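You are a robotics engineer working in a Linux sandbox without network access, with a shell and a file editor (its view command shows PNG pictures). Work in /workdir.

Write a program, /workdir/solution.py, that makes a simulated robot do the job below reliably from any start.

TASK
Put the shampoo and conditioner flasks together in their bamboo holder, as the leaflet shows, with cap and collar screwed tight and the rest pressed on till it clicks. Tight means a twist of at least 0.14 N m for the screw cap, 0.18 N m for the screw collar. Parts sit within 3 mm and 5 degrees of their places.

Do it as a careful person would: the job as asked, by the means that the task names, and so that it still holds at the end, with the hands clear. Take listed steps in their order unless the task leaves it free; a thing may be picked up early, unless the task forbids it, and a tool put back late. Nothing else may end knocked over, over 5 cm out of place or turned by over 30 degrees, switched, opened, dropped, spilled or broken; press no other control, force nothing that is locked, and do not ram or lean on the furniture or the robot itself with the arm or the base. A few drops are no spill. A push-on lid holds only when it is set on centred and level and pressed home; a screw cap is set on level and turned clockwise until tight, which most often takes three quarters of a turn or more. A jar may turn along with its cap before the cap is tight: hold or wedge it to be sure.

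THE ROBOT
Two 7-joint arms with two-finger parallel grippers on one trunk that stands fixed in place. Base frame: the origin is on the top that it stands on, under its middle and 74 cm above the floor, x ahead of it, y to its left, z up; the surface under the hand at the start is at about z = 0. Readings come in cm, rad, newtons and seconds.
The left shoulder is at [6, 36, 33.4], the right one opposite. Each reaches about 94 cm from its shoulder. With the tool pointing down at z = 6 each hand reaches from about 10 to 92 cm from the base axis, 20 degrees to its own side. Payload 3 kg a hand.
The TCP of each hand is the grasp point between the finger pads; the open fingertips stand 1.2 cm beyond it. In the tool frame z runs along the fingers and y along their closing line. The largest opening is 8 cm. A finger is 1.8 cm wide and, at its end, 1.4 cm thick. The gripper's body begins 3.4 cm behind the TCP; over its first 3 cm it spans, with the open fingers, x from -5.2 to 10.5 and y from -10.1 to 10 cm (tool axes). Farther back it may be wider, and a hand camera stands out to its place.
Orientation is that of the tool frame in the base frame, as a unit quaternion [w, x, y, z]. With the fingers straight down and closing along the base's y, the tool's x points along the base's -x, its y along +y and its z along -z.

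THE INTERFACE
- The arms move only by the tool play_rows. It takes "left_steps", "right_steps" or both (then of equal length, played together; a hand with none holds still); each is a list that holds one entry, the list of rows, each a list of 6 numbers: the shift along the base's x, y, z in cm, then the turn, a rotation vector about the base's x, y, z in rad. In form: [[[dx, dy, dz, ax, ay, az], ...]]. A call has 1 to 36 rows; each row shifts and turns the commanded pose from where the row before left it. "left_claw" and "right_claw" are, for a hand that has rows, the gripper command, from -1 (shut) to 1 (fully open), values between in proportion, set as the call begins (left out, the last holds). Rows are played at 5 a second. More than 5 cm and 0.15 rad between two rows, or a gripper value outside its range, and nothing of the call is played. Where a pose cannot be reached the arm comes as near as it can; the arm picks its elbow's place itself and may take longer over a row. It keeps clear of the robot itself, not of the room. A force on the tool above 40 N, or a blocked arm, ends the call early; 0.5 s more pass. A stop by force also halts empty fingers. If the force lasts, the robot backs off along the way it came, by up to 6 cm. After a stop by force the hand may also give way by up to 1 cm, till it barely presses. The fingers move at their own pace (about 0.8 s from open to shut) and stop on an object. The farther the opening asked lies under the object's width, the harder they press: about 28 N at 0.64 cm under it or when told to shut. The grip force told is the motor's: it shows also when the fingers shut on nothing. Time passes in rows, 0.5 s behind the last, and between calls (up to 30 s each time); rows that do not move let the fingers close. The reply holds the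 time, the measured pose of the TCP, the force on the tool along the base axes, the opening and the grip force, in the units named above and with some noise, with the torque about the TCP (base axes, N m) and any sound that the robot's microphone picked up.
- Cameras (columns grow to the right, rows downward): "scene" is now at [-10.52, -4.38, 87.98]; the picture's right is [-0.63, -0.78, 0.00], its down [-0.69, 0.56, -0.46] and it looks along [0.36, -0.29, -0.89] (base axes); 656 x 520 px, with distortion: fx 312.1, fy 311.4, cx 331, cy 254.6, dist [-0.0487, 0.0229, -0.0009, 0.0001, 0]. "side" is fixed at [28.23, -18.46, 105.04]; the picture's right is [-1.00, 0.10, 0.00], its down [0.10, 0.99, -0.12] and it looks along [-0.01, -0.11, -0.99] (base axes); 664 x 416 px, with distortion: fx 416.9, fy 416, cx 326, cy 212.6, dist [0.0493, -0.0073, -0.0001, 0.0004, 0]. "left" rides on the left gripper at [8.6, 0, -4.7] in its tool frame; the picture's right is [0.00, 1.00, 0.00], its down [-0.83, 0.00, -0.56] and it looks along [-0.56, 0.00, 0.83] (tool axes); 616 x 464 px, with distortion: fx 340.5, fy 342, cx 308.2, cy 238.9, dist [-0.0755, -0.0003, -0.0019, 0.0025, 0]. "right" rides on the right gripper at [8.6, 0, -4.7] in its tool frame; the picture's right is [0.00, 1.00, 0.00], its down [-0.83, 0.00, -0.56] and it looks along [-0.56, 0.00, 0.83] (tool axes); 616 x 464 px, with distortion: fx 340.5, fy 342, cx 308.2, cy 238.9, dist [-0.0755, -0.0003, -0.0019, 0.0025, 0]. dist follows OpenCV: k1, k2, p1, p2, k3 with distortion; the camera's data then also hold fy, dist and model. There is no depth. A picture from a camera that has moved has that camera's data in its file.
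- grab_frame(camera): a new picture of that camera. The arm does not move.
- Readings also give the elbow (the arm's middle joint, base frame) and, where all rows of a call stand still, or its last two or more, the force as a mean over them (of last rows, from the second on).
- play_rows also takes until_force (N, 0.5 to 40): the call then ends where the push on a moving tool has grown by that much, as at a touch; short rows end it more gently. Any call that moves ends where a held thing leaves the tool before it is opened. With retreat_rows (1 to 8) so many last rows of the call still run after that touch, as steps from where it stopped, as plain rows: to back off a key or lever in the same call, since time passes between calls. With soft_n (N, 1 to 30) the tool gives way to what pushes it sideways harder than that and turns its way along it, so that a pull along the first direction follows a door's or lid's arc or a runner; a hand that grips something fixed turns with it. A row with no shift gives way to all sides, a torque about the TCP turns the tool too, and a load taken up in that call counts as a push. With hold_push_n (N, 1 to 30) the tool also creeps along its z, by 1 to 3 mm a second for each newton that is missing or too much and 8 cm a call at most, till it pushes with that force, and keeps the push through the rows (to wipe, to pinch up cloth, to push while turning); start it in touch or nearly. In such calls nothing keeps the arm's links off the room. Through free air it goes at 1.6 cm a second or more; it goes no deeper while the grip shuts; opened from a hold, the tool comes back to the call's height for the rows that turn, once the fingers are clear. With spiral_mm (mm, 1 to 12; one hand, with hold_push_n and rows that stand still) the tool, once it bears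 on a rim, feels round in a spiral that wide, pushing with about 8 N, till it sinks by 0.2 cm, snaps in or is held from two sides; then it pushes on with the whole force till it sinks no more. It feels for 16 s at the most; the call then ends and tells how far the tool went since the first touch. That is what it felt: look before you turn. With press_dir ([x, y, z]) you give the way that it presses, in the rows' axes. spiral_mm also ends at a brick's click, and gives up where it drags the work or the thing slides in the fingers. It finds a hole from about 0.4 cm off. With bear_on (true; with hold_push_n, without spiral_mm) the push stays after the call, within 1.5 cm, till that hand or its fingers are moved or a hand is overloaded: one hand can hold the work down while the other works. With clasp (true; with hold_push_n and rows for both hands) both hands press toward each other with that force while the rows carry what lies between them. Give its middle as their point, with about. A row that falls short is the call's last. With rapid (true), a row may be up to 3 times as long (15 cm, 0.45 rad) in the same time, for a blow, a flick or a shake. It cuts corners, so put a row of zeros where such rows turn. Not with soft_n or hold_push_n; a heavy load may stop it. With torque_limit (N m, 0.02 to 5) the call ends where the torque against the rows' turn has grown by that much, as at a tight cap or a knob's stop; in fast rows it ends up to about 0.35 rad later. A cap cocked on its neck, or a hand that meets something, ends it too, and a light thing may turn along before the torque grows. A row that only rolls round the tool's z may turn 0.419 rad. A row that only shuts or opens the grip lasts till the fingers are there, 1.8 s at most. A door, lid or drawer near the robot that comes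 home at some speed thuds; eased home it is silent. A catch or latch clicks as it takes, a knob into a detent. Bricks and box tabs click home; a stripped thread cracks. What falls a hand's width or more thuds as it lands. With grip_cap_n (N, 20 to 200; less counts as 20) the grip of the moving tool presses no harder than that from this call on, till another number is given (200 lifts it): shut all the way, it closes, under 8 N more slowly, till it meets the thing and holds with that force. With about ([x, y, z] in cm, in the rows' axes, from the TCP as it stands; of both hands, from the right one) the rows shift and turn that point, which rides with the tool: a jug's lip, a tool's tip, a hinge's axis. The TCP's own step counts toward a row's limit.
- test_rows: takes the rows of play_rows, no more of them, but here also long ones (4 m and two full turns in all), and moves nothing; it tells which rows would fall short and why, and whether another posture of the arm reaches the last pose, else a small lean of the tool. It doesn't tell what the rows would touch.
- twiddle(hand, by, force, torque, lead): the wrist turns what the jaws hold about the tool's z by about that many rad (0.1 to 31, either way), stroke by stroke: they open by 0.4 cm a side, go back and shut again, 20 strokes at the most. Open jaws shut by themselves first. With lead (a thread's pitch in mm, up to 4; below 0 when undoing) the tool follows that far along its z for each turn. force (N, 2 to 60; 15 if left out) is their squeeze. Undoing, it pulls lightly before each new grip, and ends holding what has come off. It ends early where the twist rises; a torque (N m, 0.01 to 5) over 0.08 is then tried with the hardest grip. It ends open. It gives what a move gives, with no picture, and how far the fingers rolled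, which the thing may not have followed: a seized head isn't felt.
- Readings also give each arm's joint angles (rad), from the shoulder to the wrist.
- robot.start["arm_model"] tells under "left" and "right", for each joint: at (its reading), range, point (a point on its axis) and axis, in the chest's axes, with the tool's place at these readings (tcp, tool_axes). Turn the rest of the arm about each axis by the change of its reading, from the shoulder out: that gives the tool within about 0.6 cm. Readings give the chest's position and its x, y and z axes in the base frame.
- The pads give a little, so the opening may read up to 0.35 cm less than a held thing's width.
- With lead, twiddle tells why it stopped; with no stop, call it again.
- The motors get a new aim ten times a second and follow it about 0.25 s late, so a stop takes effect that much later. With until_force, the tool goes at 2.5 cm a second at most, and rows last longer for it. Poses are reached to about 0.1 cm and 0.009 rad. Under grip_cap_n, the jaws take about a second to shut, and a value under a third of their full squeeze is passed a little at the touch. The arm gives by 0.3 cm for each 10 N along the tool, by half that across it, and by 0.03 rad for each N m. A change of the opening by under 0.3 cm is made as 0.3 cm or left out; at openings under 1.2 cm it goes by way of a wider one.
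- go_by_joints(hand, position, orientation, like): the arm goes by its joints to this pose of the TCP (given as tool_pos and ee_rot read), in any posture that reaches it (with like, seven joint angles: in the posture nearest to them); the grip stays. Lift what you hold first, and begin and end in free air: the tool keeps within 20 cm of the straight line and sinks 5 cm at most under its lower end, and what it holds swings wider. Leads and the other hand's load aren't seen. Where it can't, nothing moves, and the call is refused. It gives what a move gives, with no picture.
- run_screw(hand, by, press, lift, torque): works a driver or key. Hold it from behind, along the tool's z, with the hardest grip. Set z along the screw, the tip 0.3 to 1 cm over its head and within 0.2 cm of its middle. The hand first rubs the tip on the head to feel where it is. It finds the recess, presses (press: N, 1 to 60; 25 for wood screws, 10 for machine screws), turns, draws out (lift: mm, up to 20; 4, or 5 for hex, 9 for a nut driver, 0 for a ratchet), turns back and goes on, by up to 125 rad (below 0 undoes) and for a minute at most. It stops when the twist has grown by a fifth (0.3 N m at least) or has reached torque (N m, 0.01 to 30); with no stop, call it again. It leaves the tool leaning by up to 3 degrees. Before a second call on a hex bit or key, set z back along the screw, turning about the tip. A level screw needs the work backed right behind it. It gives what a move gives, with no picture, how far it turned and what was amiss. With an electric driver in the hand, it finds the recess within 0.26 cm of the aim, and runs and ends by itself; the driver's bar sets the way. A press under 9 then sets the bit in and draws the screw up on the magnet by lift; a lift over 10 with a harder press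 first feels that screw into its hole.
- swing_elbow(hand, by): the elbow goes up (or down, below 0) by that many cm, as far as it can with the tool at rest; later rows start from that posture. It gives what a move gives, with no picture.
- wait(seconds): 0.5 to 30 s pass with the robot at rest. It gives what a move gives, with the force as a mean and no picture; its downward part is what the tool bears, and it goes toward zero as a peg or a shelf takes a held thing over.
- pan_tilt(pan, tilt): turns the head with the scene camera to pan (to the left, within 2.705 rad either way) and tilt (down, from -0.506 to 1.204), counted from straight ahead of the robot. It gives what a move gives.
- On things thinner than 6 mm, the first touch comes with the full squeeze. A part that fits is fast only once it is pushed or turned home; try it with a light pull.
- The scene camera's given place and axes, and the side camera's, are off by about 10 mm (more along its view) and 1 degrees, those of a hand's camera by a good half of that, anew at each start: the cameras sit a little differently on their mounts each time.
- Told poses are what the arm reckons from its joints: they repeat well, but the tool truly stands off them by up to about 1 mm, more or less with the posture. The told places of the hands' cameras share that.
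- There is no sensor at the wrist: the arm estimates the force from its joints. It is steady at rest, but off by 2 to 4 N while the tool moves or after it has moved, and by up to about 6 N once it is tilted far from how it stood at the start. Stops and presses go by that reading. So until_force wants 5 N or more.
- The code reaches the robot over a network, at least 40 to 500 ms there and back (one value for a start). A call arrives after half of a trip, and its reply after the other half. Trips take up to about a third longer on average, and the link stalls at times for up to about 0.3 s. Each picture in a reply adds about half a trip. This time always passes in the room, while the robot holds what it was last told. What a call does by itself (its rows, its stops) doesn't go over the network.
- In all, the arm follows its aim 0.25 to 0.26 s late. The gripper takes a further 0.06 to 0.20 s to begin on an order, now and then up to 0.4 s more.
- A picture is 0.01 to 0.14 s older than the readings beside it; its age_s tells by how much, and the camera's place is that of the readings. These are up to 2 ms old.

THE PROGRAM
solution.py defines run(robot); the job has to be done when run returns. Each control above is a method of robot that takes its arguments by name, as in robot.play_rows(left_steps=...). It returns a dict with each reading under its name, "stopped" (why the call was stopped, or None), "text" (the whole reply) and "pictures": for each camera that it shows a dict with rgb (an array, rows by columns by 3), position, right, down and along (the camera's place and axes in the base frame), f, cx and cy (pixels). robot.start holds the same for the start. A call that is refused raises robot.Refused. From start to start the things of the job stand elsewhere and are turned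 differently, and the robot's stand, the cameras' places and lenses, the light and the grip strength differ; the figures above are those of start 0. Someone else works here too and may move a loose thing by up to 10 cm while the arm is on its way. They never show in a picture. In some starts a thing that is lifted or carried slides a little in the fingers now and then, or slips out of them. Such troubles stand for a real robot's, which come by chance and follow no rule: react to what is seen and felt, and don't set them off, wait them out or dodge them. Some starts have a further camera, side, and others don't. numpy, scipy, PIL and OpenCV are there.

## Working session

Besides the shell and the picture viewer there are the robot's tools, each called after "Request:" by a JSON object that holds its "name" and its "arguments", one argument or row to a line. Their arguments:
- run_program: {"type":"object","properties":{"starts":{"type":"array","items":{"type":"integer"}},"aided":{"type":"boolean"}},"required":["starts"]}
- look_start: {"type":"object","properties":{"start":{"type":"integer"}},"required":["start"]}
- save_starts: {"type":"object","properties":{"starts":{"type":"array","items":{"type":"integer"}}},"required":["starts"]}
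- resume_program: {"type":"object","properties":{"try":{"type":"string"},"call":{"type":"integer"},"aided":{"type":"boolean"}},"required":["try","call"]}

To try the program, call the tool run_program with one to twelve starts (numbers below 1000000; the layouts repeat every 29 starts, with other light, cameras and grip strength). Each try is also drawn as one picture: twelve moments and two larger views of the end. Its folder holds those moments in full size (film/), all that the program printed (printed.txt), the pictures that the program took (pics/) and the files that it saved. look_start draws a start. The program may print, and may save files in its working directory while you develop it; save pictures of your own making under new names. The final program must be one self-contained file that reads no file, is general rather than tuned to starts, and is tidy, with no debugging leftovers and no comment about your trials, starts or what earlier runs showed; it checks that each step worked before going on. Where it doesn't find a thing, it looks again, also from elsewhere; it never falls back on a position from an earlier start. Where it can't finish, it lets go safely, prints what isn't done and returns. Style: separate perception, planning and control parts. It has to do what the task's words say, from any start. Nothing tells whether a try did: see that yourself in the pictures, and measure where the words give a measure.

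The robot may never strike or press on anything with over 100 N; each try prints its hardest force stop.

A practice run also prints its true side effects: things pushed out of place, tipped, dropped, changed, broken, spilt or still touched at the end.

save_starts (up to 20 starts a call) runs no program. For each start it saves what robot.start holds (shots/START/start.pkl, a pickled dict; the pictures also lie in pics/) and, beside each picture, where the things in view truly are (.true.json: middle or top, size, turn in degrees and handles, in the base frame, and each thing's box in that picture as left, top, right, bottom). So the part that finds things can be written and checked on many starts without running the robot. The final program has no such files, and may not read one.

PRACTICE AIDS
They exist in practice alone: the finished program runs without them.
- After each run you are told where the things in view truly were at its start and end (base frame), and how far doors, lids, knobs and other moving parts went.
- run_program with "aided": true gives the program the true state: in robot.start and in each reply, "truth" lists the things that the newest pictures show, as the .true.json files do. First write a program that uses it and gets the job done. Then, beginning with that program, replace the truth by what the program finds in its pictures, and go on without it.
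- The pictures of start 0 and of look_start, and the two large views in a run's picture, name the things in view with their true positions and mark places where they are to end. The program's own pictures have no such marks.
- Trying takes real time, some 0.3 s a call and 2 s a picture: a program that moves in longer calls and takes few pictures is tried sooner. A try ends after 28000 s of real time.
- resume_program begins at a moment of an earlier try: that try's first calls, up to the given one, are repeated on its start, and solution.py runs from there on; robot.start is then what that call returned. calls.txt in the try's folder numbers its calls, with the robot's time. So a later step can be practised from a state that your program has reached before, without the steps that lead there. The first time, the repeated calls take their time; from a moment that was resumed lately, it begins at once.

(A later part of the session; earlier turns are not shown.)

View /tmp/m1.png

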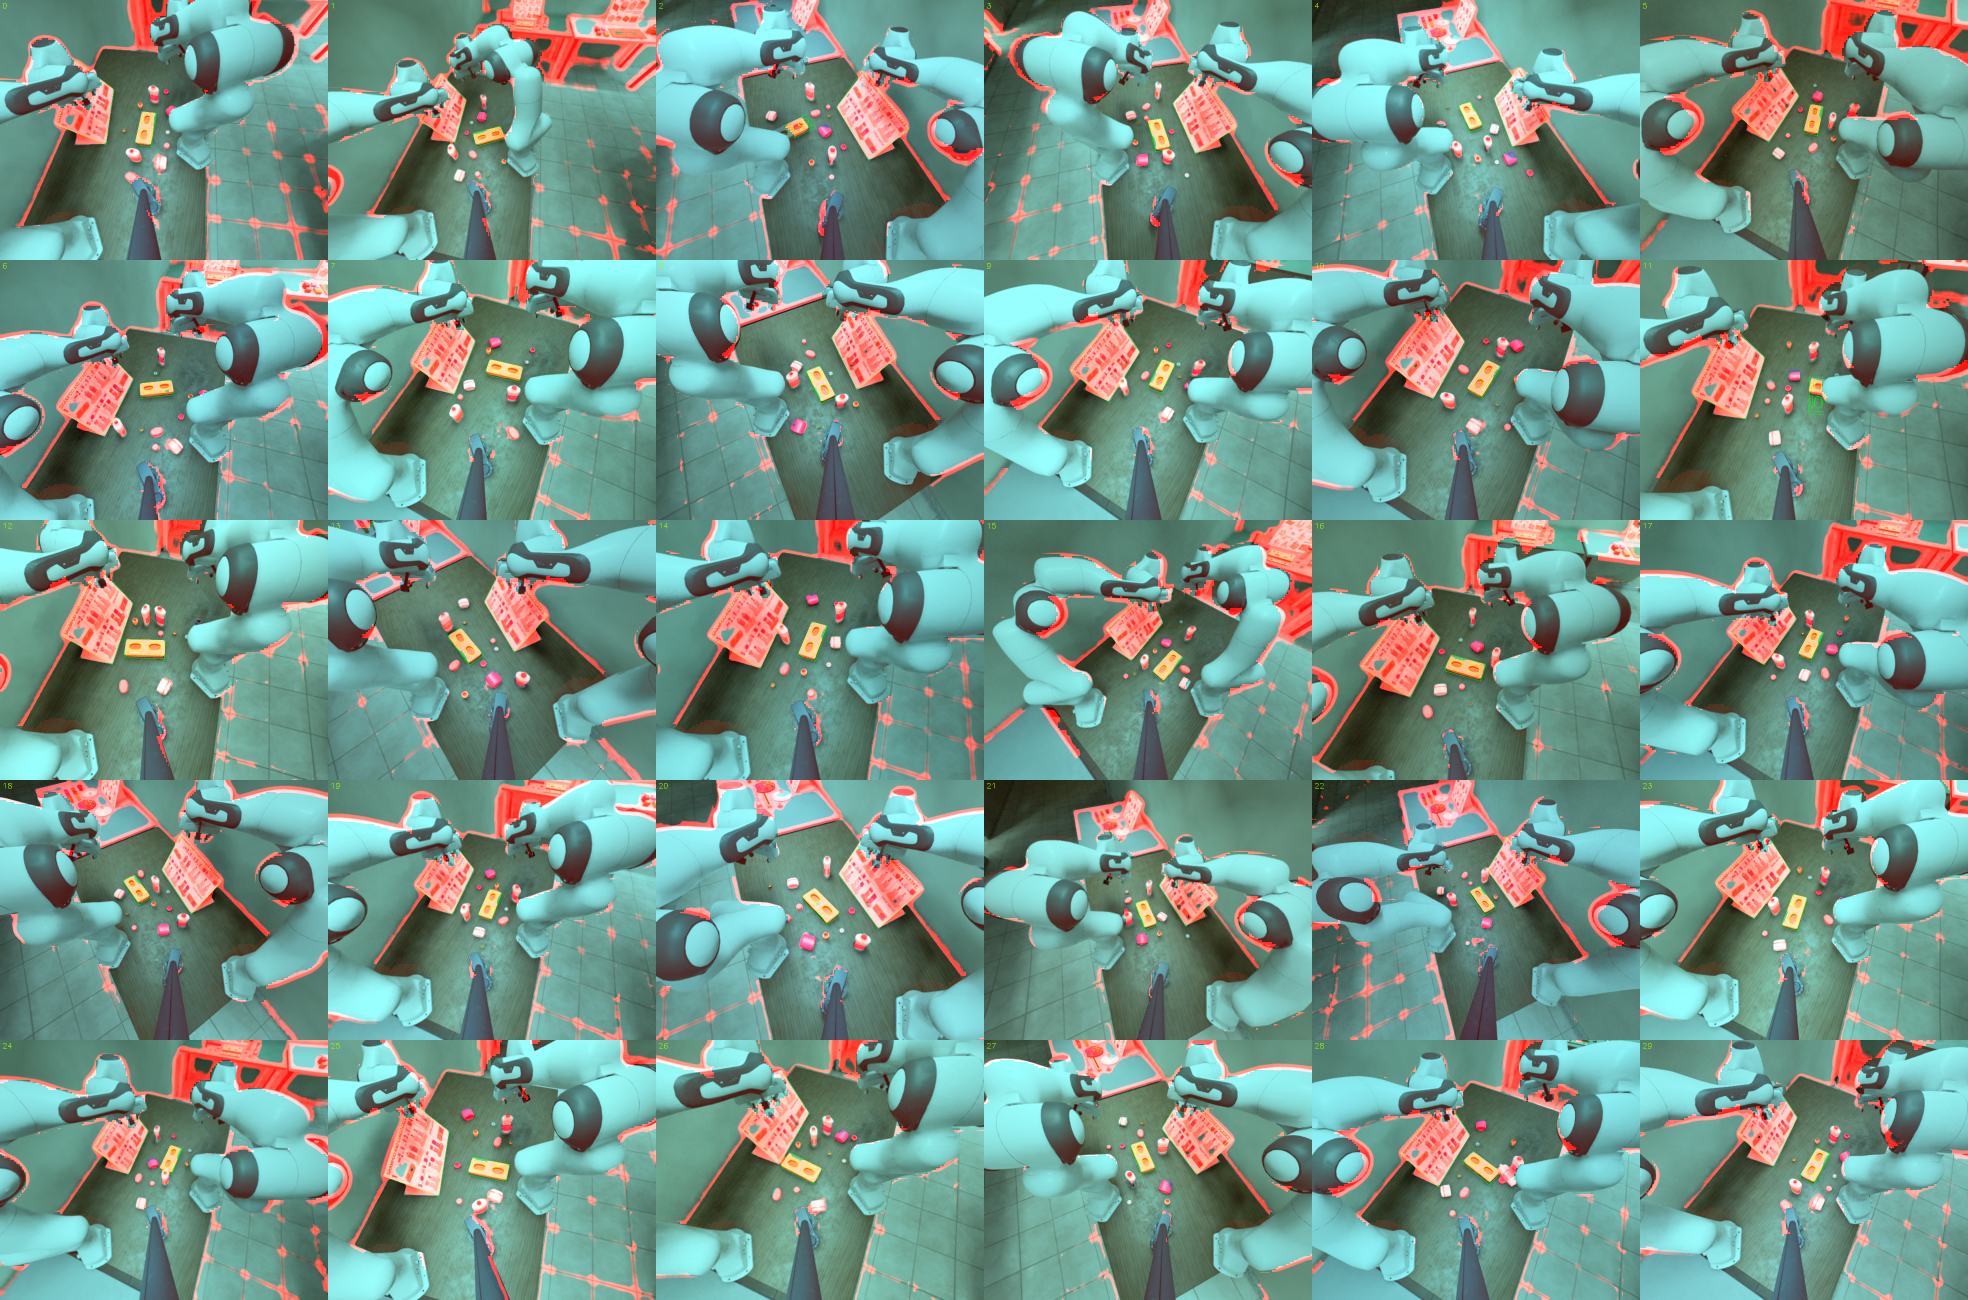

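```bash
cd /workdir/dev && wc -l *.py build.sh && cat build.sh && cat k_geom.py k_parts.py
```

```text
    32 ba.py
     9 d2.py
    14 d3.py
    11 data.py
    21 diag.py
    20 draw.py
    84 explore2.py
    38 explore_base.py
    69 fake.py
    22 feas.py
   110 k_arm.py
   120 k_arms.py
   237 k_coll.py
   113 k_fit.py
    82 k_geom.py
   450 k_job.py
   144 k_model.py
   177 k_parts.py
   456 k_plan.py
   139 k_see.py
   179 k_view.py
    41 kin0.py
    14 lib.py
    18 mast.py
    13 mont.py
    12 p_col.py
    17 probe_an.py
    18 probe_an2.py
    20 probe_an3.py
    30 rect.py
    16 t_cal.py
    23 t_col.py
    10 t_det.py
    14 t_pad.py
    17 train.py
    38 vis.py
    11 why.py
    51 x_eyes.py
    35 x_geo.py
    50 x_log.py
    40 x_phys.py
    35 x_phys2.py
    54 x_phys3.py
    28 x_probe.py
    69 x_rig.py
     6 build.sh
  3207 total
cd /workdir/dev
case $1 in
aided) cat k_geom.py k_parts.py k_arm.py k_coll.py k_plan.py x_eyes.py k_arms.py k_job.py x_log.py > ../solution.py;;
dev) cat k_head.py k_geom.py k_parts.py k_arm.py k_coll.py k_see.py k_plan.py k_arms.py k_job.py x_log.py > ../solution.py;;
final) cat k_head.py k_geom.py k_parts.py k_arm.py k_coll.py k_see.py k_plan.py k_arms.py k_job.py > ../solution.py;;
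esac
import contextlib
import copy
import math
import re
from collections import namedtuple

import cv2
import numpy as np
from scipy.optimize import least_squares
from scipy.spatial.transform import Rotation

PI = math.pi
UP = np.array([0.0, 0.0, 1.0])
HANDS = ("left", "right")


# --------------------------------------------------------------------------
# Geometry (cm, rad; a pose is a 4 x 4 matrix)
# --------------------------------------------------------------------------

def unit(v):
    v = np.asarray(v, float)
    return v / (np.linalg.norm(v, axis=-1, keepdims=True) + 1e-12)


def pose(position=(0, 0, 0), rotation=None):
    T = np.eye(4)
    T[:3, 3] = position
    if rotation is not None:
        T[:3, :3] = rotation
    return T


def turn(rotvec):
    return Rotation.from_rotvec(rotvec).as_matrix()


def rotvec_of(R):
    return Rotation.from_matrix(R).as_rotvec()


def yawed(angle):
    return turn([0, 0, angle])


def inverse(T):
    return pose(-T[:3, :3].T @ T[:3, 3], T[:3, :3].T)


def apply(T, points):
    return np.asarray(points, float) @ T[:3, :3].T + T[:3, 3]


def shifted(T, shift):
    return pose(T[:3, 3] + shift, T[:3, :3])


def backed(T, distance):
    """The tool pose T drawn back along its own z."""
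    return shifted(T, -distance * T[:3, 2])


def pose_gap(A, B):
    """Shift and turn (base axes) that take pose A to pose B."""
    return np.r_[B[:3, 3] - A[:3, 3], rotvec_of(B[:3, :3] @ A[:3, :3].T)]


def stepped(T, gap):
    return pose(T[:3, 3] + gap[:3], turn(gap[3:]) @ T[:3, :3])


def tilt_of(T):
    return math.acos(np.clip(T[2, 2], -1, 1))


def heading_of(T):
    return math.atan2(T[1, 0], T[0, 0])


def tool_down(heading):
    """Tool orientation with the fingers down and the camera looking along heading."""
    return yawed(heading) @ np.diag([-1.0, 1.0, -1.0])


# --------------------------------------------------------------------------
# The kit: shapes, and the leaflet's steps. A thing's origin is the middle of
# its foot, z runs up its axis and x along its longer side.
# --------------------------------------------------------------------------

WHITE, TEAL, PURPLE, ORANGE, YELLOW, BAMBOO, WOOD, SHADE = range(8)
OVAL_POWER = 2.5


Rest = namedtuple("Rest", "tilt least most pose")     # a part that leans by least to most settles in this pose


class Shape:
    """A round or oval body: rings (z, half length, half width, colour above) up its outside, and its bores."""

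    def __init__(self, rings, top_bore=None, foot_bore=None, label_gap=0.0):
        self.rings = np.array(rings, float)
        self.top_bore, self.foot_bore, self.label_gap = top_bore, foot_bore, label_gap
        self.height = self.rings[-1, 0]
        self.length, self.width = 2 * self.rings[:, 1].max(), 2 * self.rings[:, 2].max()
        self.round = self.length == self.width
        self.hull = np.vstack([ring_points(*ring[:3], np.arange(24) * PI / 12) for ring in self.rings])
        self.rests = self.find_rests()

    def find_rests(self):
        """The ways the body can stand or lie on the table, from upright to upside down."""
        z, a, b = self.rings[:, :3].T
        bulk = np.diff(z) * (a[1:] + a[:-1]) * (b[1:] + b[:-1])
        weight = bulk @ (z[1:] + z[:-1]) / 2 / bulk.sum()
        tilts = np.radians(np.arange(181))
        level = (np.outer(np.sin(tilts), b) + np.outer(np.cos(tilts), weight - z)).max(1)
        crests = [0] + [k for k in range(1, 180) if level[k] == level[max(0, k - 8):k + 9].max()] + [180]
        rests = []
        for first, last in zip(crests, crests[1:]):
            tilt = tilts[first + level[first:last + 1].argmin()]
            rests.append(Rest(tilt, tilts[first], tilts[last], self.grounded(turn([tilt, 0, 0]))))
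        return rests

    def grounded(self, R):
        """The pose, turned by R, in which the body touches the table with its middle over the origin."""
        return pose([*(-R[:2, 2] * self.height / 2), -(self.hull @ R[2]).min()], R)

    def rest_for(self, T):
        return next(rest for rest in self.rests if tilt_of(T) <= rest.most)


def ring_points(z, a, b, angles):
    """Points on a circle, or on an oval that is a little fuller than an ellipse."""
    power = 2 if a == b else OVAL_POWER
    c, s = np.cos(angles), np.sin(angles)
    scale = (np.abs(c) ** power + np.abs(s) ** power) ** (-1 / power)
    return np.c_[a * c * scale, b * s * scale, np.full(len(angles), z)]


def round_shape(colour, rings, top_bore=None, foot_bore=None):
    bores = [bore and (bore[0], bore[0], bore[1]) for bore in (top_bore, foot_bore)]
    return Shape([(z, radius, radius, colour) for z, radius in rings], *bores)


def flask_shape(colour, neck, bore):
    return Shape([(0, 2.9, 1.65, WHITE), (0.25, 3.1, 1.85, WHITE), (3.4, 3.18, 1.91, colour), (9.0, 3.31, 2.03, WHITE),
                  (12.7, 3.4, 2.1, WHITE), (12.7, 3.2, 1.93, WHITE), (13.3, 3.2, 1.93, WHITE),
                  (13.7, neck, neck, WHITE), (15.1, neck, neck, WHITE)], (bore, bore, 3.0), label_gap=0.55)


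def top_shape(colour, height):
    return Shape([(0, 3.4, 2.1, colour), (height - 0.4, 3.4, 2.1, colour), (height - 0.12, 3.28, 1.98, colour),
                  (height, 3.0, 1.7, colour)], foot_bore=(3.22, 1.93, height - 0.4))


HOLDER, LEAFLET, SHAMPOO, CONDITIONER = "flask holder", "leaflet", "shampoo flask", "conditioner flask"
HOLDER_SIZE = np.array([21.0, 9.0, 4.2])
LEAFLET_SIZE = (42.0, 29.7)
LEAFLET_SHEET = pose([0, -9.65, 0], turn([-0.47, 0, 0]))     # the sheet rises along z from its lower edge

SHAPES = {
    SHAMPOO: flask_shape(TEAL, 1.2, 0.98),
    CONDITIONER: flask_shape(PURPLE, 1.55, 1.33),
    "neck plug": round_shape(ORANGE, [(0, 0.95), (0.85, 0.95), (0.85, 1.15), (1.7, 1.15)], (0.83, 1.4)),
    "inner vial": round_shape(YELLOW, [(0, 1.27), (3.6, 1.27), (3.6, 1.53), (3.8, 1.53), (3.8, 1.25), (4.7, 1.25)],
                              (1.05, 4.4)),
    "screw cap": round_shape(TEAL, [(0, 1.47), (2.3, 1.47)], None, (1.25, 2.1)),
    "nozzle insert": round_shape(WHITE, [(0, 1.0), (0.55, 1.0), (0.55, 1.27), (0.8, 1.27), (0.8, 0.65), (2.0, 0.5)]),
    "screw collar": round_shape(PURPLE, [(0, 1.83), (1.57, 1.83), (1.7, 1.72)], (1.3, 0.3), (1.6, 1.4)),
    "oval compartment": Shape([(0, 3.4, 2.1, WHITE), (3.1, 3.4, 2.1, TEAL), (3.8, 3.4, 2.1, WHITE),
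                               (4.05, 3.4, 2.1, WHITE), (4.05, 3.2, 1.93, WHITE), (5.15, 3.2, 1.93, WHITE),
                               (5.15, 0.65, 0.65, WHITE), (5.4, 0.65, 0.65, WHITE)], foot_bore=(3.22, 1.93, 3.8)),
    "tall flask top": top_shape(PURPLE, 6.4),
    "short flask top": top_shape(TEAL, 2.4),
}

# base and seat: where the part ends; grip: height of the TCP on it; twist: torque to screw it with
Step = namedtuple("Step", "name base seat fixing grip twist", defaults=(None,))
STEPS = [
    Step(SHAMPOO, HOLDER, (-5.2, 0.45, 1.3), "set", 12.2),
    Step(CONDITIONER, HOLDER, (5.2, 0.45, 1.3), "set", 12.2),
    Step("neck plug", SHAMPOO, (0, 0, 14.2), "press", 2.15),
    Step("inner vial", CONDITIONER, (0, 0, 11.5), "press", 5.15),
    Step("screw cap", SHAMPOO, (0, 0, 13.9), "screw", 2.0, 0.20),
    Step("nozzle insert", CONDITIONER, (0, 0, 15.6), "press", 2.1),
    Step("screw collar", CONDITIONER, (0, 0, 13.9), "screw", 1.6, 0.25),
    Step("oval compartment", SHAMPOO, (0, 0, 12.75), "press", 2.8),
    Step("tall flask top", CONDITIONER, (0, 0, 12.75), "press", 4.2),
    Step("short flask top", SHAMPOO, (0, 0, 16.8), "press", 1.7),
]


def likenesses(shape):
    """The turns about its axis after which a part looks the same."""
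    return [pose(rotation=yawed(a)) for a in (np.arange(24) * PI / 12 if shape.round else (0, PI))]


def nearest_likeness(shape, T, wanted):
    """Pose T of a part, turned about its axis to the likeness nearest to the wanted pose."""
    R = T[:3, :3].T @ wanted[:3, :3]
    angle = math.atan2(R[1, 0] - R[0, 1], R[0, 0] + R[1, 1])
    return T @ pose(rotation=yawed(angle if shape.round else PI * round(angle / PI)))


def middle_of(name, T):
    return apply(T, [0, 0, (SHAPES[name].height if name in SHAPES else HOLDER_SIZE[2]) / 2])


class World:
    """What is known of the things: their poses, and which parts sit on which."""

    def __init__(self):
        self.poses, self.bases, self.lost, self.table_marks = {}, {}, set(), []

    def carried_by(self, name):
        """The parts that move along with a thing."""
        on_it = [part for part, base in self.bases.items() if base == name]
        return on_it + [upper for part in on_it for upper in self.carried_by(part)]

    def put(self, name, T):
        if name in self.poses:
            change = T @ inverse(self.poses[name])
            for part in self.carried_by(name):
                self.poses[part] = change @ self.poses[part]
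        self.poses[name] = T
        self.lost.discard(name)
        self.table_marks.append(T[:2, 3])

    def fix(self, step, T=None):
        """Notes that a step's part now sits on its base."""
        self.poses[step.name] = self.seat(step) if T is None else T
        self.bases[step.name] = step.base

    def lose(self, name, near=None):
        """Notes that a thing is no longer where it was; near is a pose to search from."""
        self.lost.add(name)
        self.bases.pop(name, None)
        if near is not None:
            self.poses[name] = pose(near[:3, 3] * [1, 1, 0])

    def missing(self, held=None):
        names = [HOLDER, LEAFLET] + [step.name for step in STEPS]
        return [name for name in names if name != held and (name in self.lost or name not in self.poses)]

    def loose(self):
        """The steps whose parts lie at known places on the table."""
        return [step for step in STEPS if step.name in self.poses and step.name not in self.bases]

    def seat(self, step):
        return self.poses[step.base] @ pose(step.seat)

    def stack(self, step):
        """The things that a step's part is put into or over."""
        return [HOLDER] if step.base == HOLDER else [step.base] + self.carried_by(step.base)

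    def free_height(self, step):
        """How far above its seat a part is clear of them."""
        tops = [2 * middle_of(name, self.poses[name])[2] - self.poses[name][2, 3]
                for name in self.stack(step) if name != step.name]
        return max(tops) - self.seat(step)[2, 3]
```

```bash
cd /workdir/dev && cat k_model.py k_view.py
```

```text
# --------------------------------------------------------------------------
# Perception: how the things look
# --------------------------------------------------------------------------

GRAIN = 0.35        # size of a model's patches
ANGLES = np.arange(48) * PI / 24

Patches = namedtuple("Patches", "points normals colours areas")
Edges = namedtuple("Edges", "points spans normals colours sharp")   # normals, colours: of the left and right patch


def joined(records):
    return type(records[0])(*map(np.concatenate, zip(*records)))


def selected(record, index):
    return type(record)(*(field[index] for field in record))


def mesh(rings, colours, grain=GRAIN, paint=None):
    """Patches and edges of the surface between closed rings of points, with one colour from each ring to the next."""
    rows, tints = [], []
    for low, high, colour in zip(rings, rings[1:], colours):
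        count = math.ceil(np.linalg.norm(high - low, axis=1).max() / grain)
        rows += [low + (high - low) * k / count for k in range(count)]
        tints += [colour] * count
    grid = np.array(rows + [rings[-1]])
    onward = np.roll(grid, -1, 1)
    normals = np.cross(onward[1:] - grid[:-1], grid[1:] - onward[:-1]) / 2
    points = (grid[1:] + grid[:-1] + onward[1:] + onward[:-1]) / 4
    colours = np.repeat(tints, grid.shape[1]).reshape(points.shape[:2])
    painted = colours if paint is None else paint(points, colours)
    areas, normals = np.linalg.norm(normals, axis=-1), unit(normals)

    def edges(start, end, sides, tinted):
        sharp = ((sides(normals)[..., 0, :] * sides(normals)[..., 1, :]).sum(-1) < 0.87) | (tinted & (np.ptp(sides(painted), axis=2) > 0))
        return Edges(((start + end) / 2).reshape(-1, 3), (end - start).reshape(-1, 3), sides(normals).reshape(-1, 2, 3),
                     sides(painted).reshape(-1, 2), sharp.ravel())

    round_about = edges(grid[1:-1], onward[1:-1], lambda a: np.stack([a[1:], a[:-1]], 2), paint is None)
    upward = edges(grid[:-1], grid[1:], lambda a: np.stack([np.roll(a, 1, 1), a], 2), True)
    return Patches(points.reshape(-1, 3), normals.reshape(-1, 3), painted.ravel(), areas.ravel()), joined([round_about, upward])


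def oblong(length, width, z, count, middle=(0, 0)):
    """A ring of points round a rectangle, with count of them on each side."""
    corners = np.array([(1, -1), (1, 1), (-1, 1), (-1, -1), (1, -1)]) * [length / 2, width / 2] + middle
    flat = np.vstack([np.linspace(a, b, count, endpoint=False) for a, b in zip(corners, corners[1:])])
    return np.c_[flat, np.full(len(flat), z)]


def within_oval(points, a, b, power=OVAL_POWER):
    return np.abs(points[..., 0] / np.maximum(a, 1e-3)) ** power + np.abs(points[..., 1] / np.maximum(b, 1e-3)) ** power < 1


class Model:
    """A thing's surface. contains(points, margin) tells which points lie within it."""

    def __init__(self, meshes, contains, keep=lambda points: np.ones(len(points), bool)):
        self.contains, self.edges = contains, joined([edges for _, edges in meshes])
        patches = joined([selected(meshes[0][0], keep(meshes[0][0].points))] + [patches for patches, _ in meshes[1:]])
        marks = (np.arange(500) + np.random.default_rng(0).random(500)) / 500 * patches.areas.sum()
        self.patches = selected(patches, np.random.default_rng(0).permutation(np.searchsorted(np.cumsum(patches.areas), marks)))
        self.colours = np.argsort(-np.bincount(self.patches.colours))[:len(set(self.patches.colours))]
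        self.middle = (patches.points.min(0) + patches.points.max(0)) / 2
        self.radius = np.linalg.norm(patches.points - self.middle, axis=1).max() + GRAIN

    def hides(self, T, eye, points, margin):
        """Which points the thing, at pose T and grown by a margin, hides from the eye."""
        eye, points = apply(inverse(T), eye), apply(inverse(T), points)
        rays = unit(eye - points)
        nearest = ((self.middle - points) * rays).sum(1)
        half = np.sqrt(np.maximum(0, (self.radius + margin) ** 2 + nearest ** 2 - ((self.middle - points) ** 2).sum(1)))
        first, last = np.maximum(0.08, nearest - half), np.minimum(nearest + half, np.linalg.norm(eye - points, axis=1))
        hidden = last > first
        if hidden.any():
            steps = first[hidden, None] + (last - first)[hidden, None] * np.linspace(0, 1, 28) ** 1.5
            hidden[hidden] = self.contains(points[hidden, None] + steps[..., None] * rays[hidden, None], margin).any(1)
        return hidden


def part_model(shape):
    top, foot, (z, a, b) = shape.top_bore, shape.foot_bore, shape.rings[:, :3].T
    below = [(foot[2], *foot[:2]), (0, *foot[:2])] if foot else [(0, 0, 0)]
    above = [(z[-1], *top[:2]), (z[-1] - top[2], *top[:2])] if top else [(z[-1], 0, 0)]
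    profile = below + list(shape.rings[:, :3]) + above
    colours = [shape.rings[0, 3]] * len(below) + list(shape.rings[:, 3]) + [shape.rings[-1, 3]] * len(above)

    def label(points, colours):
        return np.where(np.abs(points[..., 1]) < shape.label_gap, WHITE, colours)

    def contains(points, margin):
        height, power = points[..., 2], 2 if shape.round else OVAL_POWER
        inside = within_oval(points, np.interp(height, z, a) + margin, np.interp(height, z, b) + margin, power)
        inside &= (height > -margin) & (height < z[-1] + margin)
        for bore, depth in ((top, z[-1] - height), (foot, height)):
            if bore:
                inside &= ~((depth < bore[2] - margin) & within_oval(points, bore[0] - margin, bore[1] - margin, power))
        return inside

    rings = [ring_points(*ring, ANGLES) for ring in profile]
    return Model([mesh(rings, np.array(colours, int), paint=label if shape.label_gap else None)], contains)


def holder_model():
    length, width, height = HOLDER_SIZE
    meshes = [mesh([oblong(length * k, width * k, z, 24) for k, z in ((0, 0), (1, 0), (1, height), (0, height))], [BAMBOO] * 3, 0.7)]
    pockets = [np.array(step.seat) for step in STEPS if step.base == HOLDER]
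    for (x, y, floor), colour in zip(pockets, (TEAL, PURPLE)):
        rings = ((height, 3.6, 2.35), (height, 3.45, 2.2), (height - 0.2, 3.25, 2.0), (floor, 3.25, 2.0), (floor, 0, 0))
        meshes.append(mesh([ring_points(*ring, ANGLES) + (x, y, 0) for ring in rings], [BAMBOO] * 4, 0.7))
        rings = [oblong(*size, height, 10, (x, -3.35)) for size in ((7.4, 1.5), (7.2, 1.3), (0, 0))]
        meshes.append(mesh(rings, [BAMBOO, colour], 0.7))

    def in_pocket(points, margin):
        return np.any([within_oval(points - pocket, 3.35 - margin, 2.1 - margin) & (points[..., 2] > pocket[2] + margin)
                       for pocket in pockets], 0)

    def contains(points, margin):
        return (np.abs(points - [0, 0, height / 2]) < HOLDER_SIZE / 2 + margin).all(-1) & ~in_pocket(points, margin)

    def bare(points):
        labelled = (np.abs(np.abs(points[:, 0]) - pockets[1][0]) < 3.7) & (np.abs(points[:, 1] + 3.35) < 0.75)
        return (points[:, 2] > 0) & ~in_pocket(points, -0.25) & ~labelled

    return Model(meshes, contains, bare)


def leaflet_model():
    width, height = LEAFLET_SIZE
    face = LEAFLET_SHEET @ pose([0, 0, height / 2], turn([PI / 2, 0, 0]))
    rings = [apply(face, oblong(width * k, height * k, z, 30)) for k, z in ((0, -0.01), (1, 0), (0, 0.01))]
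    ridge = apply(LEAFLET_SHEET, [0, 0, height])

    def contains(points, margin):
        spread = (ridge[1] - LEAFLET_SHEET[1, 3]) * (1 - points[..., 2] / ridge[2])
        return (np.abs(points[..., 0]) < width / 2 + margin) & (np.abs(points[..., 1] - ridge[1]) < spread + margin)

    return Model([mesh(rings, [WHITE, WHITE], 2.0)], contains)


MODELS = {HOLDER: holder_model(), LEAFLET: leaflet_model(), **{name: part_model(shape) for name, shape in SHAPES.items()}}


# --------------------------------------------------------------------------
# Perception: one picture
# --------------------------------------------------------------------------

DARK = 12           # pixel values under this are mostly grain
WOOD_TONE = np.array([0.33, -0.28, 0.5])     # log ratios of red and blue to green, and log brightness
COLOUR_ODDS = np.array([     # log odds of each colour against wood, as a polynomial in a pixel's tone
    (9.2, -50.7, -26.7, -0.2, -13.4, 2.3, 0.5, 32.8, -6.5, 6),
    (4, -99.4, -72.2, -0.3, 28.5, -18, -1.1, 42, -12.2, 0.1),
    (0.7, -6.2, 35.7, -2.1, 44.5, 10.7, -0.4, 20.6, 7.5, -6.3),
    (-3.3, -35.2, 4.3, -2.2, 66.3, 21.8, 0.1, 1.1, -3, -23.2),
    (-3.4, -81.4, -69.7, -4.2, 24.1, 8.9, 2.1, 53.6, -26.6, -18.9),
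    (-1.7, -71.7, -70.3, 2.3, -0.4, -32.1, 1.6, -9.9, -6.1, 0.9)], np.float32)
COARSE = 4          # pixels to a cell of the robot's depth map
FINGER_PIECES = [((-0.95, 0.95), (0, 1.65), (-0.9, 1.15), 0.0), ((-1.0, 1.0), (0.7, 1.75), (-4.5, -0.5), -0.5)]    # x, y, z, slant
PAD_EDGES = np.array([[(0.88, 0.25, 0.96), (0.88, 0.8, 0.96)], [(0.88, 0.93, 0.75), (0.88, 0.93, -0.4)],
                      [(-0.88, 0.8, -0.53), (-0.88, 0.2, -0.53)]])

Outline = namedtuple("Outline", "points pixels normals lengths colours")    # colours: left and right; -1 is the background


class View:
    """A picture, with where its camera stood and what the robot hides in it."""

    def __init__(self, camera, picture, joints, tool, opening, mount=np.eye(4)):
        self.camera, self.tool, self.opening = camera, tool, opening
        self.lens = np.array([[picture["f"], 0, picture["cx"]], [0, picture.get("fy", picture["f"]), picture["cy"]], [0, 0, 1]])
        self.distortion = np.array(picture.get("dist", np.zeros(5)), float)
        axes = turn(rotvec_of(np.c_[picture["right"], picture["down"], picture["along"]]))
        self.told = pose(picture["position"] if tool is None else tool[:3, 3] + axes @ CAMERA_AXES.T @ CAMERA_PLACE, axes)
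        self.image = cv2.GaussianBlur(picture["rgb"].astype(np.float32), (0, 0), 0.7)
        self.size = np.array(self.image.shape[1::-1])
        logs = np.log(self.image + DARK / 2)
        self.tones = np.dstack([logs[..., 0] - logs[..., 1], logs[..., 2] - logs[..., 1], logs.mean(-1) - 4])
        self.odds, self.lit, self.things = None, None, {}
        self.set_mount(mount)
        self.robot_depth = self.depth_of_robot(joints)

    def set_mount(self, mount):
        self.frame = self.told @ mount
        self.eye, self.fingers = self.frame[:3, 3], np.zeros(self.size[::-1], np.uint8)
        for side in () if self.tool is None else (-1, 1):
            for *sides, slant in FINGER_PIECES:
                x, y, z = np.array(np.meshgrid(*sides)).reshape(3, -1)
                self.fill(self.fingers, apply(self.tool, np.c_[x, side * (self.opening / 2 + y + slant * (z - z.max())), z]))

    def depth_of_robot(self, joints):
        cells = np.stack(np.meshgrid(*(np.arange(COARSE // 2, n + COARSE // 2, COARSE) for n in self.size)), -1)
        rays = self.rays(cells)
        depth = np.full(len(rays), np.inf)
        for hand in HANDS:
            frames = link_frames(hand, joints[hand])
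            spheres = np.c_[arm_spheres(frames)[0], ARM_SPHERES[:, 4]]
            gripper = np.c_[placed_spheres(frames[0, 8], tool_spheres(WIDEST)), tool_spheres(WIDEST)[:, 3]]
            for *centre, radius in spheres[~FOREARM] if hand == self.camera else np.vstack([spheres, gripper]):
                along = rays @ (centre - self.eye)
                chord = radius ** 2 + along ** 2 - ((centre - self.eye) ** 2).sum()
                hit = (chord > 0) & (along > 0)
                depth[hit] = np.minimum(depth[hit], along[hit] - np.sqrt(chord[hit]))
        for solid in CAMERA_MAST[:-1] + ARM_FEET:
            along, going = np.zeros(len(rays)), np.arange(len(rays))
            for _ in range(24):
                gap = solid.distance(self.eye + along[going, None] * rays[going])
                along[going] += gap
                depth[going[gap < 0.1]] = np.minimum(depth, along)[going[gap < 0.1]]
                going = going[(gap >= 0.1) & (along[going] < 150)]
        return cv2.resize(depth.reshape(cells.shape[:2]), None, fx=COARSE, fy=COARSE, interpolation=cv2.INTER_NEAREST)

    def cast(self):
        """How far the table's wood is off its usual tone, or None if too little of it is seen in good light."""
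        points = np.array([(x, y, 0.0) for x in range(8, 56) for y in range(-44, 45)])
        tones = self.lookup(self.tones, self.project(points[self.shows(points)])) - WOOD_TONE
        tones = tones[(np.hypot(tones[:, 0], tones[:, 1]) < 0.22) & (np.abs(tones[:, 2]) < 0.7)]
        return np.median(tones, 0) * [1, 1, 0] if len(tones) > 300 else None

    def classify(self, cast):
        """Works out for each pixel the chance of each colour, and how deep in shade it is."""
        u, v, light = np.moveaxis(self.tones - cast.astype(np.float32), -1, 0)
        terms = np.dstack([np.ones_like(u), u, v, light, u * u, v * v, light * light, u * v, u * light, v * light])
        logs = np.dstack([terms @ COLOUR_ODDS.T, np.zeros_like(u)])
        odds = np.exp(logs - logs.max(-1, keepdims=True))
        self.lit = np.clip((light + 1.7) / 0.5, 0, 1)
        self.odds = np.dstack([odds * (self.lit / odds.sum(-1))[..., None], np.clip((1.2 - light) / 2.2, 0, 1)])
        self.odds[..., [YELLOW, BAMBOO]] += 0.6 * self.odds[..., [BAMBOO, YELLOW]]

    def fill(self, mask, points):
        cv2.fillConvexPoly(mask, cv2.convexHull(self.project(points).round().astype(np.int32)), 1)

    def project(self, points):
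        """Pixels of points; those behind or far beside the camera land outside the picture."""
        local = (points - self.eye) @ self.frame[:3, :3]
        x, y = (local[..., i] / np.maximum(local[..., 2], np.hypot(local[..., 0], local[..., 1]) / 1.8 + 1e-6) for i in (0, 1))
        k1, k2, p1, p2, k3 = self.distortion
        r = x * x + y * y
        radial = 1 + r * (k1 + r * (k2 + r * k3))
        u, v = x * radial + 2 * p1 * x * y + p2 * (r + 2 * x * x), y * radial + 2 * p2 * x * y + p1 * (r + 2 * y * y)
        return np.stack([u, v], -1) * np.diag(self.lens)[:2] + self.lens[:2, 2]

    def rays(self, pixels):
        flat = cv2.undistortPoints(np.array(pixels, float).reshape(-1, 1, 2), self.lens, self.distortion)[:, 0]
        return unit(np.c_[flat, np.ones(len(flat))]) @ self.frame[:3, :3].T

    def lookup(self, layer, pixels, *channel):
        u, v = (np.clip(pixels[..., i].round().astype(int), 0, self.size[i] - 1) for i in (0, 1))
        return layer[(v, u, *channel)]

    def shows(self, points, things={}, margin=0.1):
        """Which points lie in the picture and are not hidden by the robot or by things (name: pose)."""
        pixels = self.project(points)
        shown = ((pixels > 3) & (pixels < self.size - 4)).all(1) & (self.lookup(self.fingers, pixels) == 0)
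        shown &= self.lookup(self.robot_depth, pixels) > np.linalg.norm(points - self.eye, axis=1) - 2
        for name, T in things.items():
            shown[shown] = ~MODELS[name].hides(T, self.eye, points[shown], margin)
        return shown

    def coverage(self, points):
        """How surely a small part at each of these points would have been noticed."""
        return (self.scale(points) > 6) * np.mean([self.shows(points + 1.5 * yawed(k * PI / 2)[0], self.things) for k in range(4)], 0) ** 2

    def level_points(self, pixels, height):
        """Where the rays through pixels meet a level plane; far off for those that don't."""
        rays = self.rays(pixels)
        return self.eye + rays * np.abs(self.eye[2] - height) / np.maximum(rays[:, 2:] * np.sign(height - self.eye[2]), 0.01)

    def scale(self, point):
        """Pixels to a cm at a point."""
        return self.lens[0, 0] / np.linalg.norm(point - self.eye, axis=-1)

    def outline(self, group, others):
        """The visible pieces of the contours and creases of some things, with others standing about."""
        things = {**others, **group}
        return joined([self.contours(name, T, {other: X for other, X in things.items() if other != name})
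                       for name, T in group.items()])

    def contours(self, name, T, others):
        model = MODELS[name]
        sight = unit(apply(inverse(T), self.eye) - model.edges.points)
        facing = np.einsum("nsi,ni->ns", model.edges.normals, sight) > 0
        wanted = (facing[:, 0] != facing[:, 1]) | (facing[:, 0] & model.edges.sharp)
        edges, colours = selected(model.edges, wanted), np.where(facing, model.edges.colours, -1)[wanted]
        outline = self.pieces(apply(T, edges.points), edges.spans @ T[:3, :3].T, colours)
        shown = self.shows(outline.points, others) & (outline.lengths > 0.3)
        shown[shown] = ~model.hides(T, self.eye, outline.points[shown], -0.03)
        return selected(outline, shown)

    def pad_outline(self):
        ends = np.concatenate([(PAD_EDGES + [0, self.opening / 2, 0]) * [1, side, 1] for side in (-1, 1)])
        marks = apply(self.tool, np.linspace(ends[:, 0], ends[:, 1], 7))
        points, spans = (marks[1:] + marks[:-1]).reshape(-1, 3) / 2, np.diff(marks, axis=0).reshape(-1, 3)
        return self.pieces(points, spans, np.tile(np.repeat([(SHADE, -1), (-1, SHADE)], len(PAD_EDGES), 0), (6, 1)))

    def pieces(self, points, spans, colours):
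        along = self.project(points + spans / 2) - self.project(points - spans / 2)
        return Outline(points, self.project(points), unit(along[:, ::-1] * [-1, 1]), np.linalg.norm(along, axis=1), colours)

    def evidence(self, outline, reach):
        """For each piece of an outline and each step across it, how much the picture there looks like that edge."""
        steps = np.arange(-reach - 2, reach + 3)
        pixels = outline.pixels[:, None] + steps[:, None] * outline.normals[:, None]
        sideways = (outline.normals[:, ::-1] * [1, -1] * np.minimum(outline.lengths / 3, 2)[:, None])[:, None]
        rgb = np.mean([cv2.remap(self.image, (pixels + k * sideways).astype(np.float32), None, cv2.INTER_LINEAR,
                                 borderMode=cv2.BORDER_REPLICATE) for k in (-1, 0, 1)], 0)
        change, level = rgb[:, 3:-1] - rgb[:, 1:-3], cv2.blur(rgb, (9, 1), borderType=cv2.BORDER_REPLICATE)[:, 2:-2] + DARK
        brighter = (change * unit(level)).sum(-1)
        contrast = np.sqrt(brighter ** 2 + 9 * np.maximum(0, (change ** 2).sum(-1) - brighter ** 2)) / np.linalg.norm(level, axis=-1)
        likeness = contrast / (contrast + 0.25)
        own = np.where(outline.colours < 0, outline.colours[:, ::-1], outline.colours)
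        left, right = self.lookup(self.odds, pixels[:, :-4], own[:, :1]), self.lookup(self.odds, pixels[:, 4:], own[:, 1:])
        open_left, open_right = (outline.colours < 0).T[..., None]
        match = np.where(open_left, right - left / 2, np.where(open_right, left - right / 2, (left + right) / 2))
        return contrast, (likeness * (0.25 + 0.75 * np.maximum(match, 0))).astype(np.float32)

    def slopes(self, outline, pivot):
        """How far each piece moves across itself, in pixels, for a shift and for a turn about the pivot."""
        gradient = np.stack([((self.project(outline.points + step) - outline.pixels) * outline.normals).sum(1)
                             for step in np.eye(3) / 100], 1) * 100
        return np.c_[gradient, np.cross(outline.points - pivot, gradient)]
```

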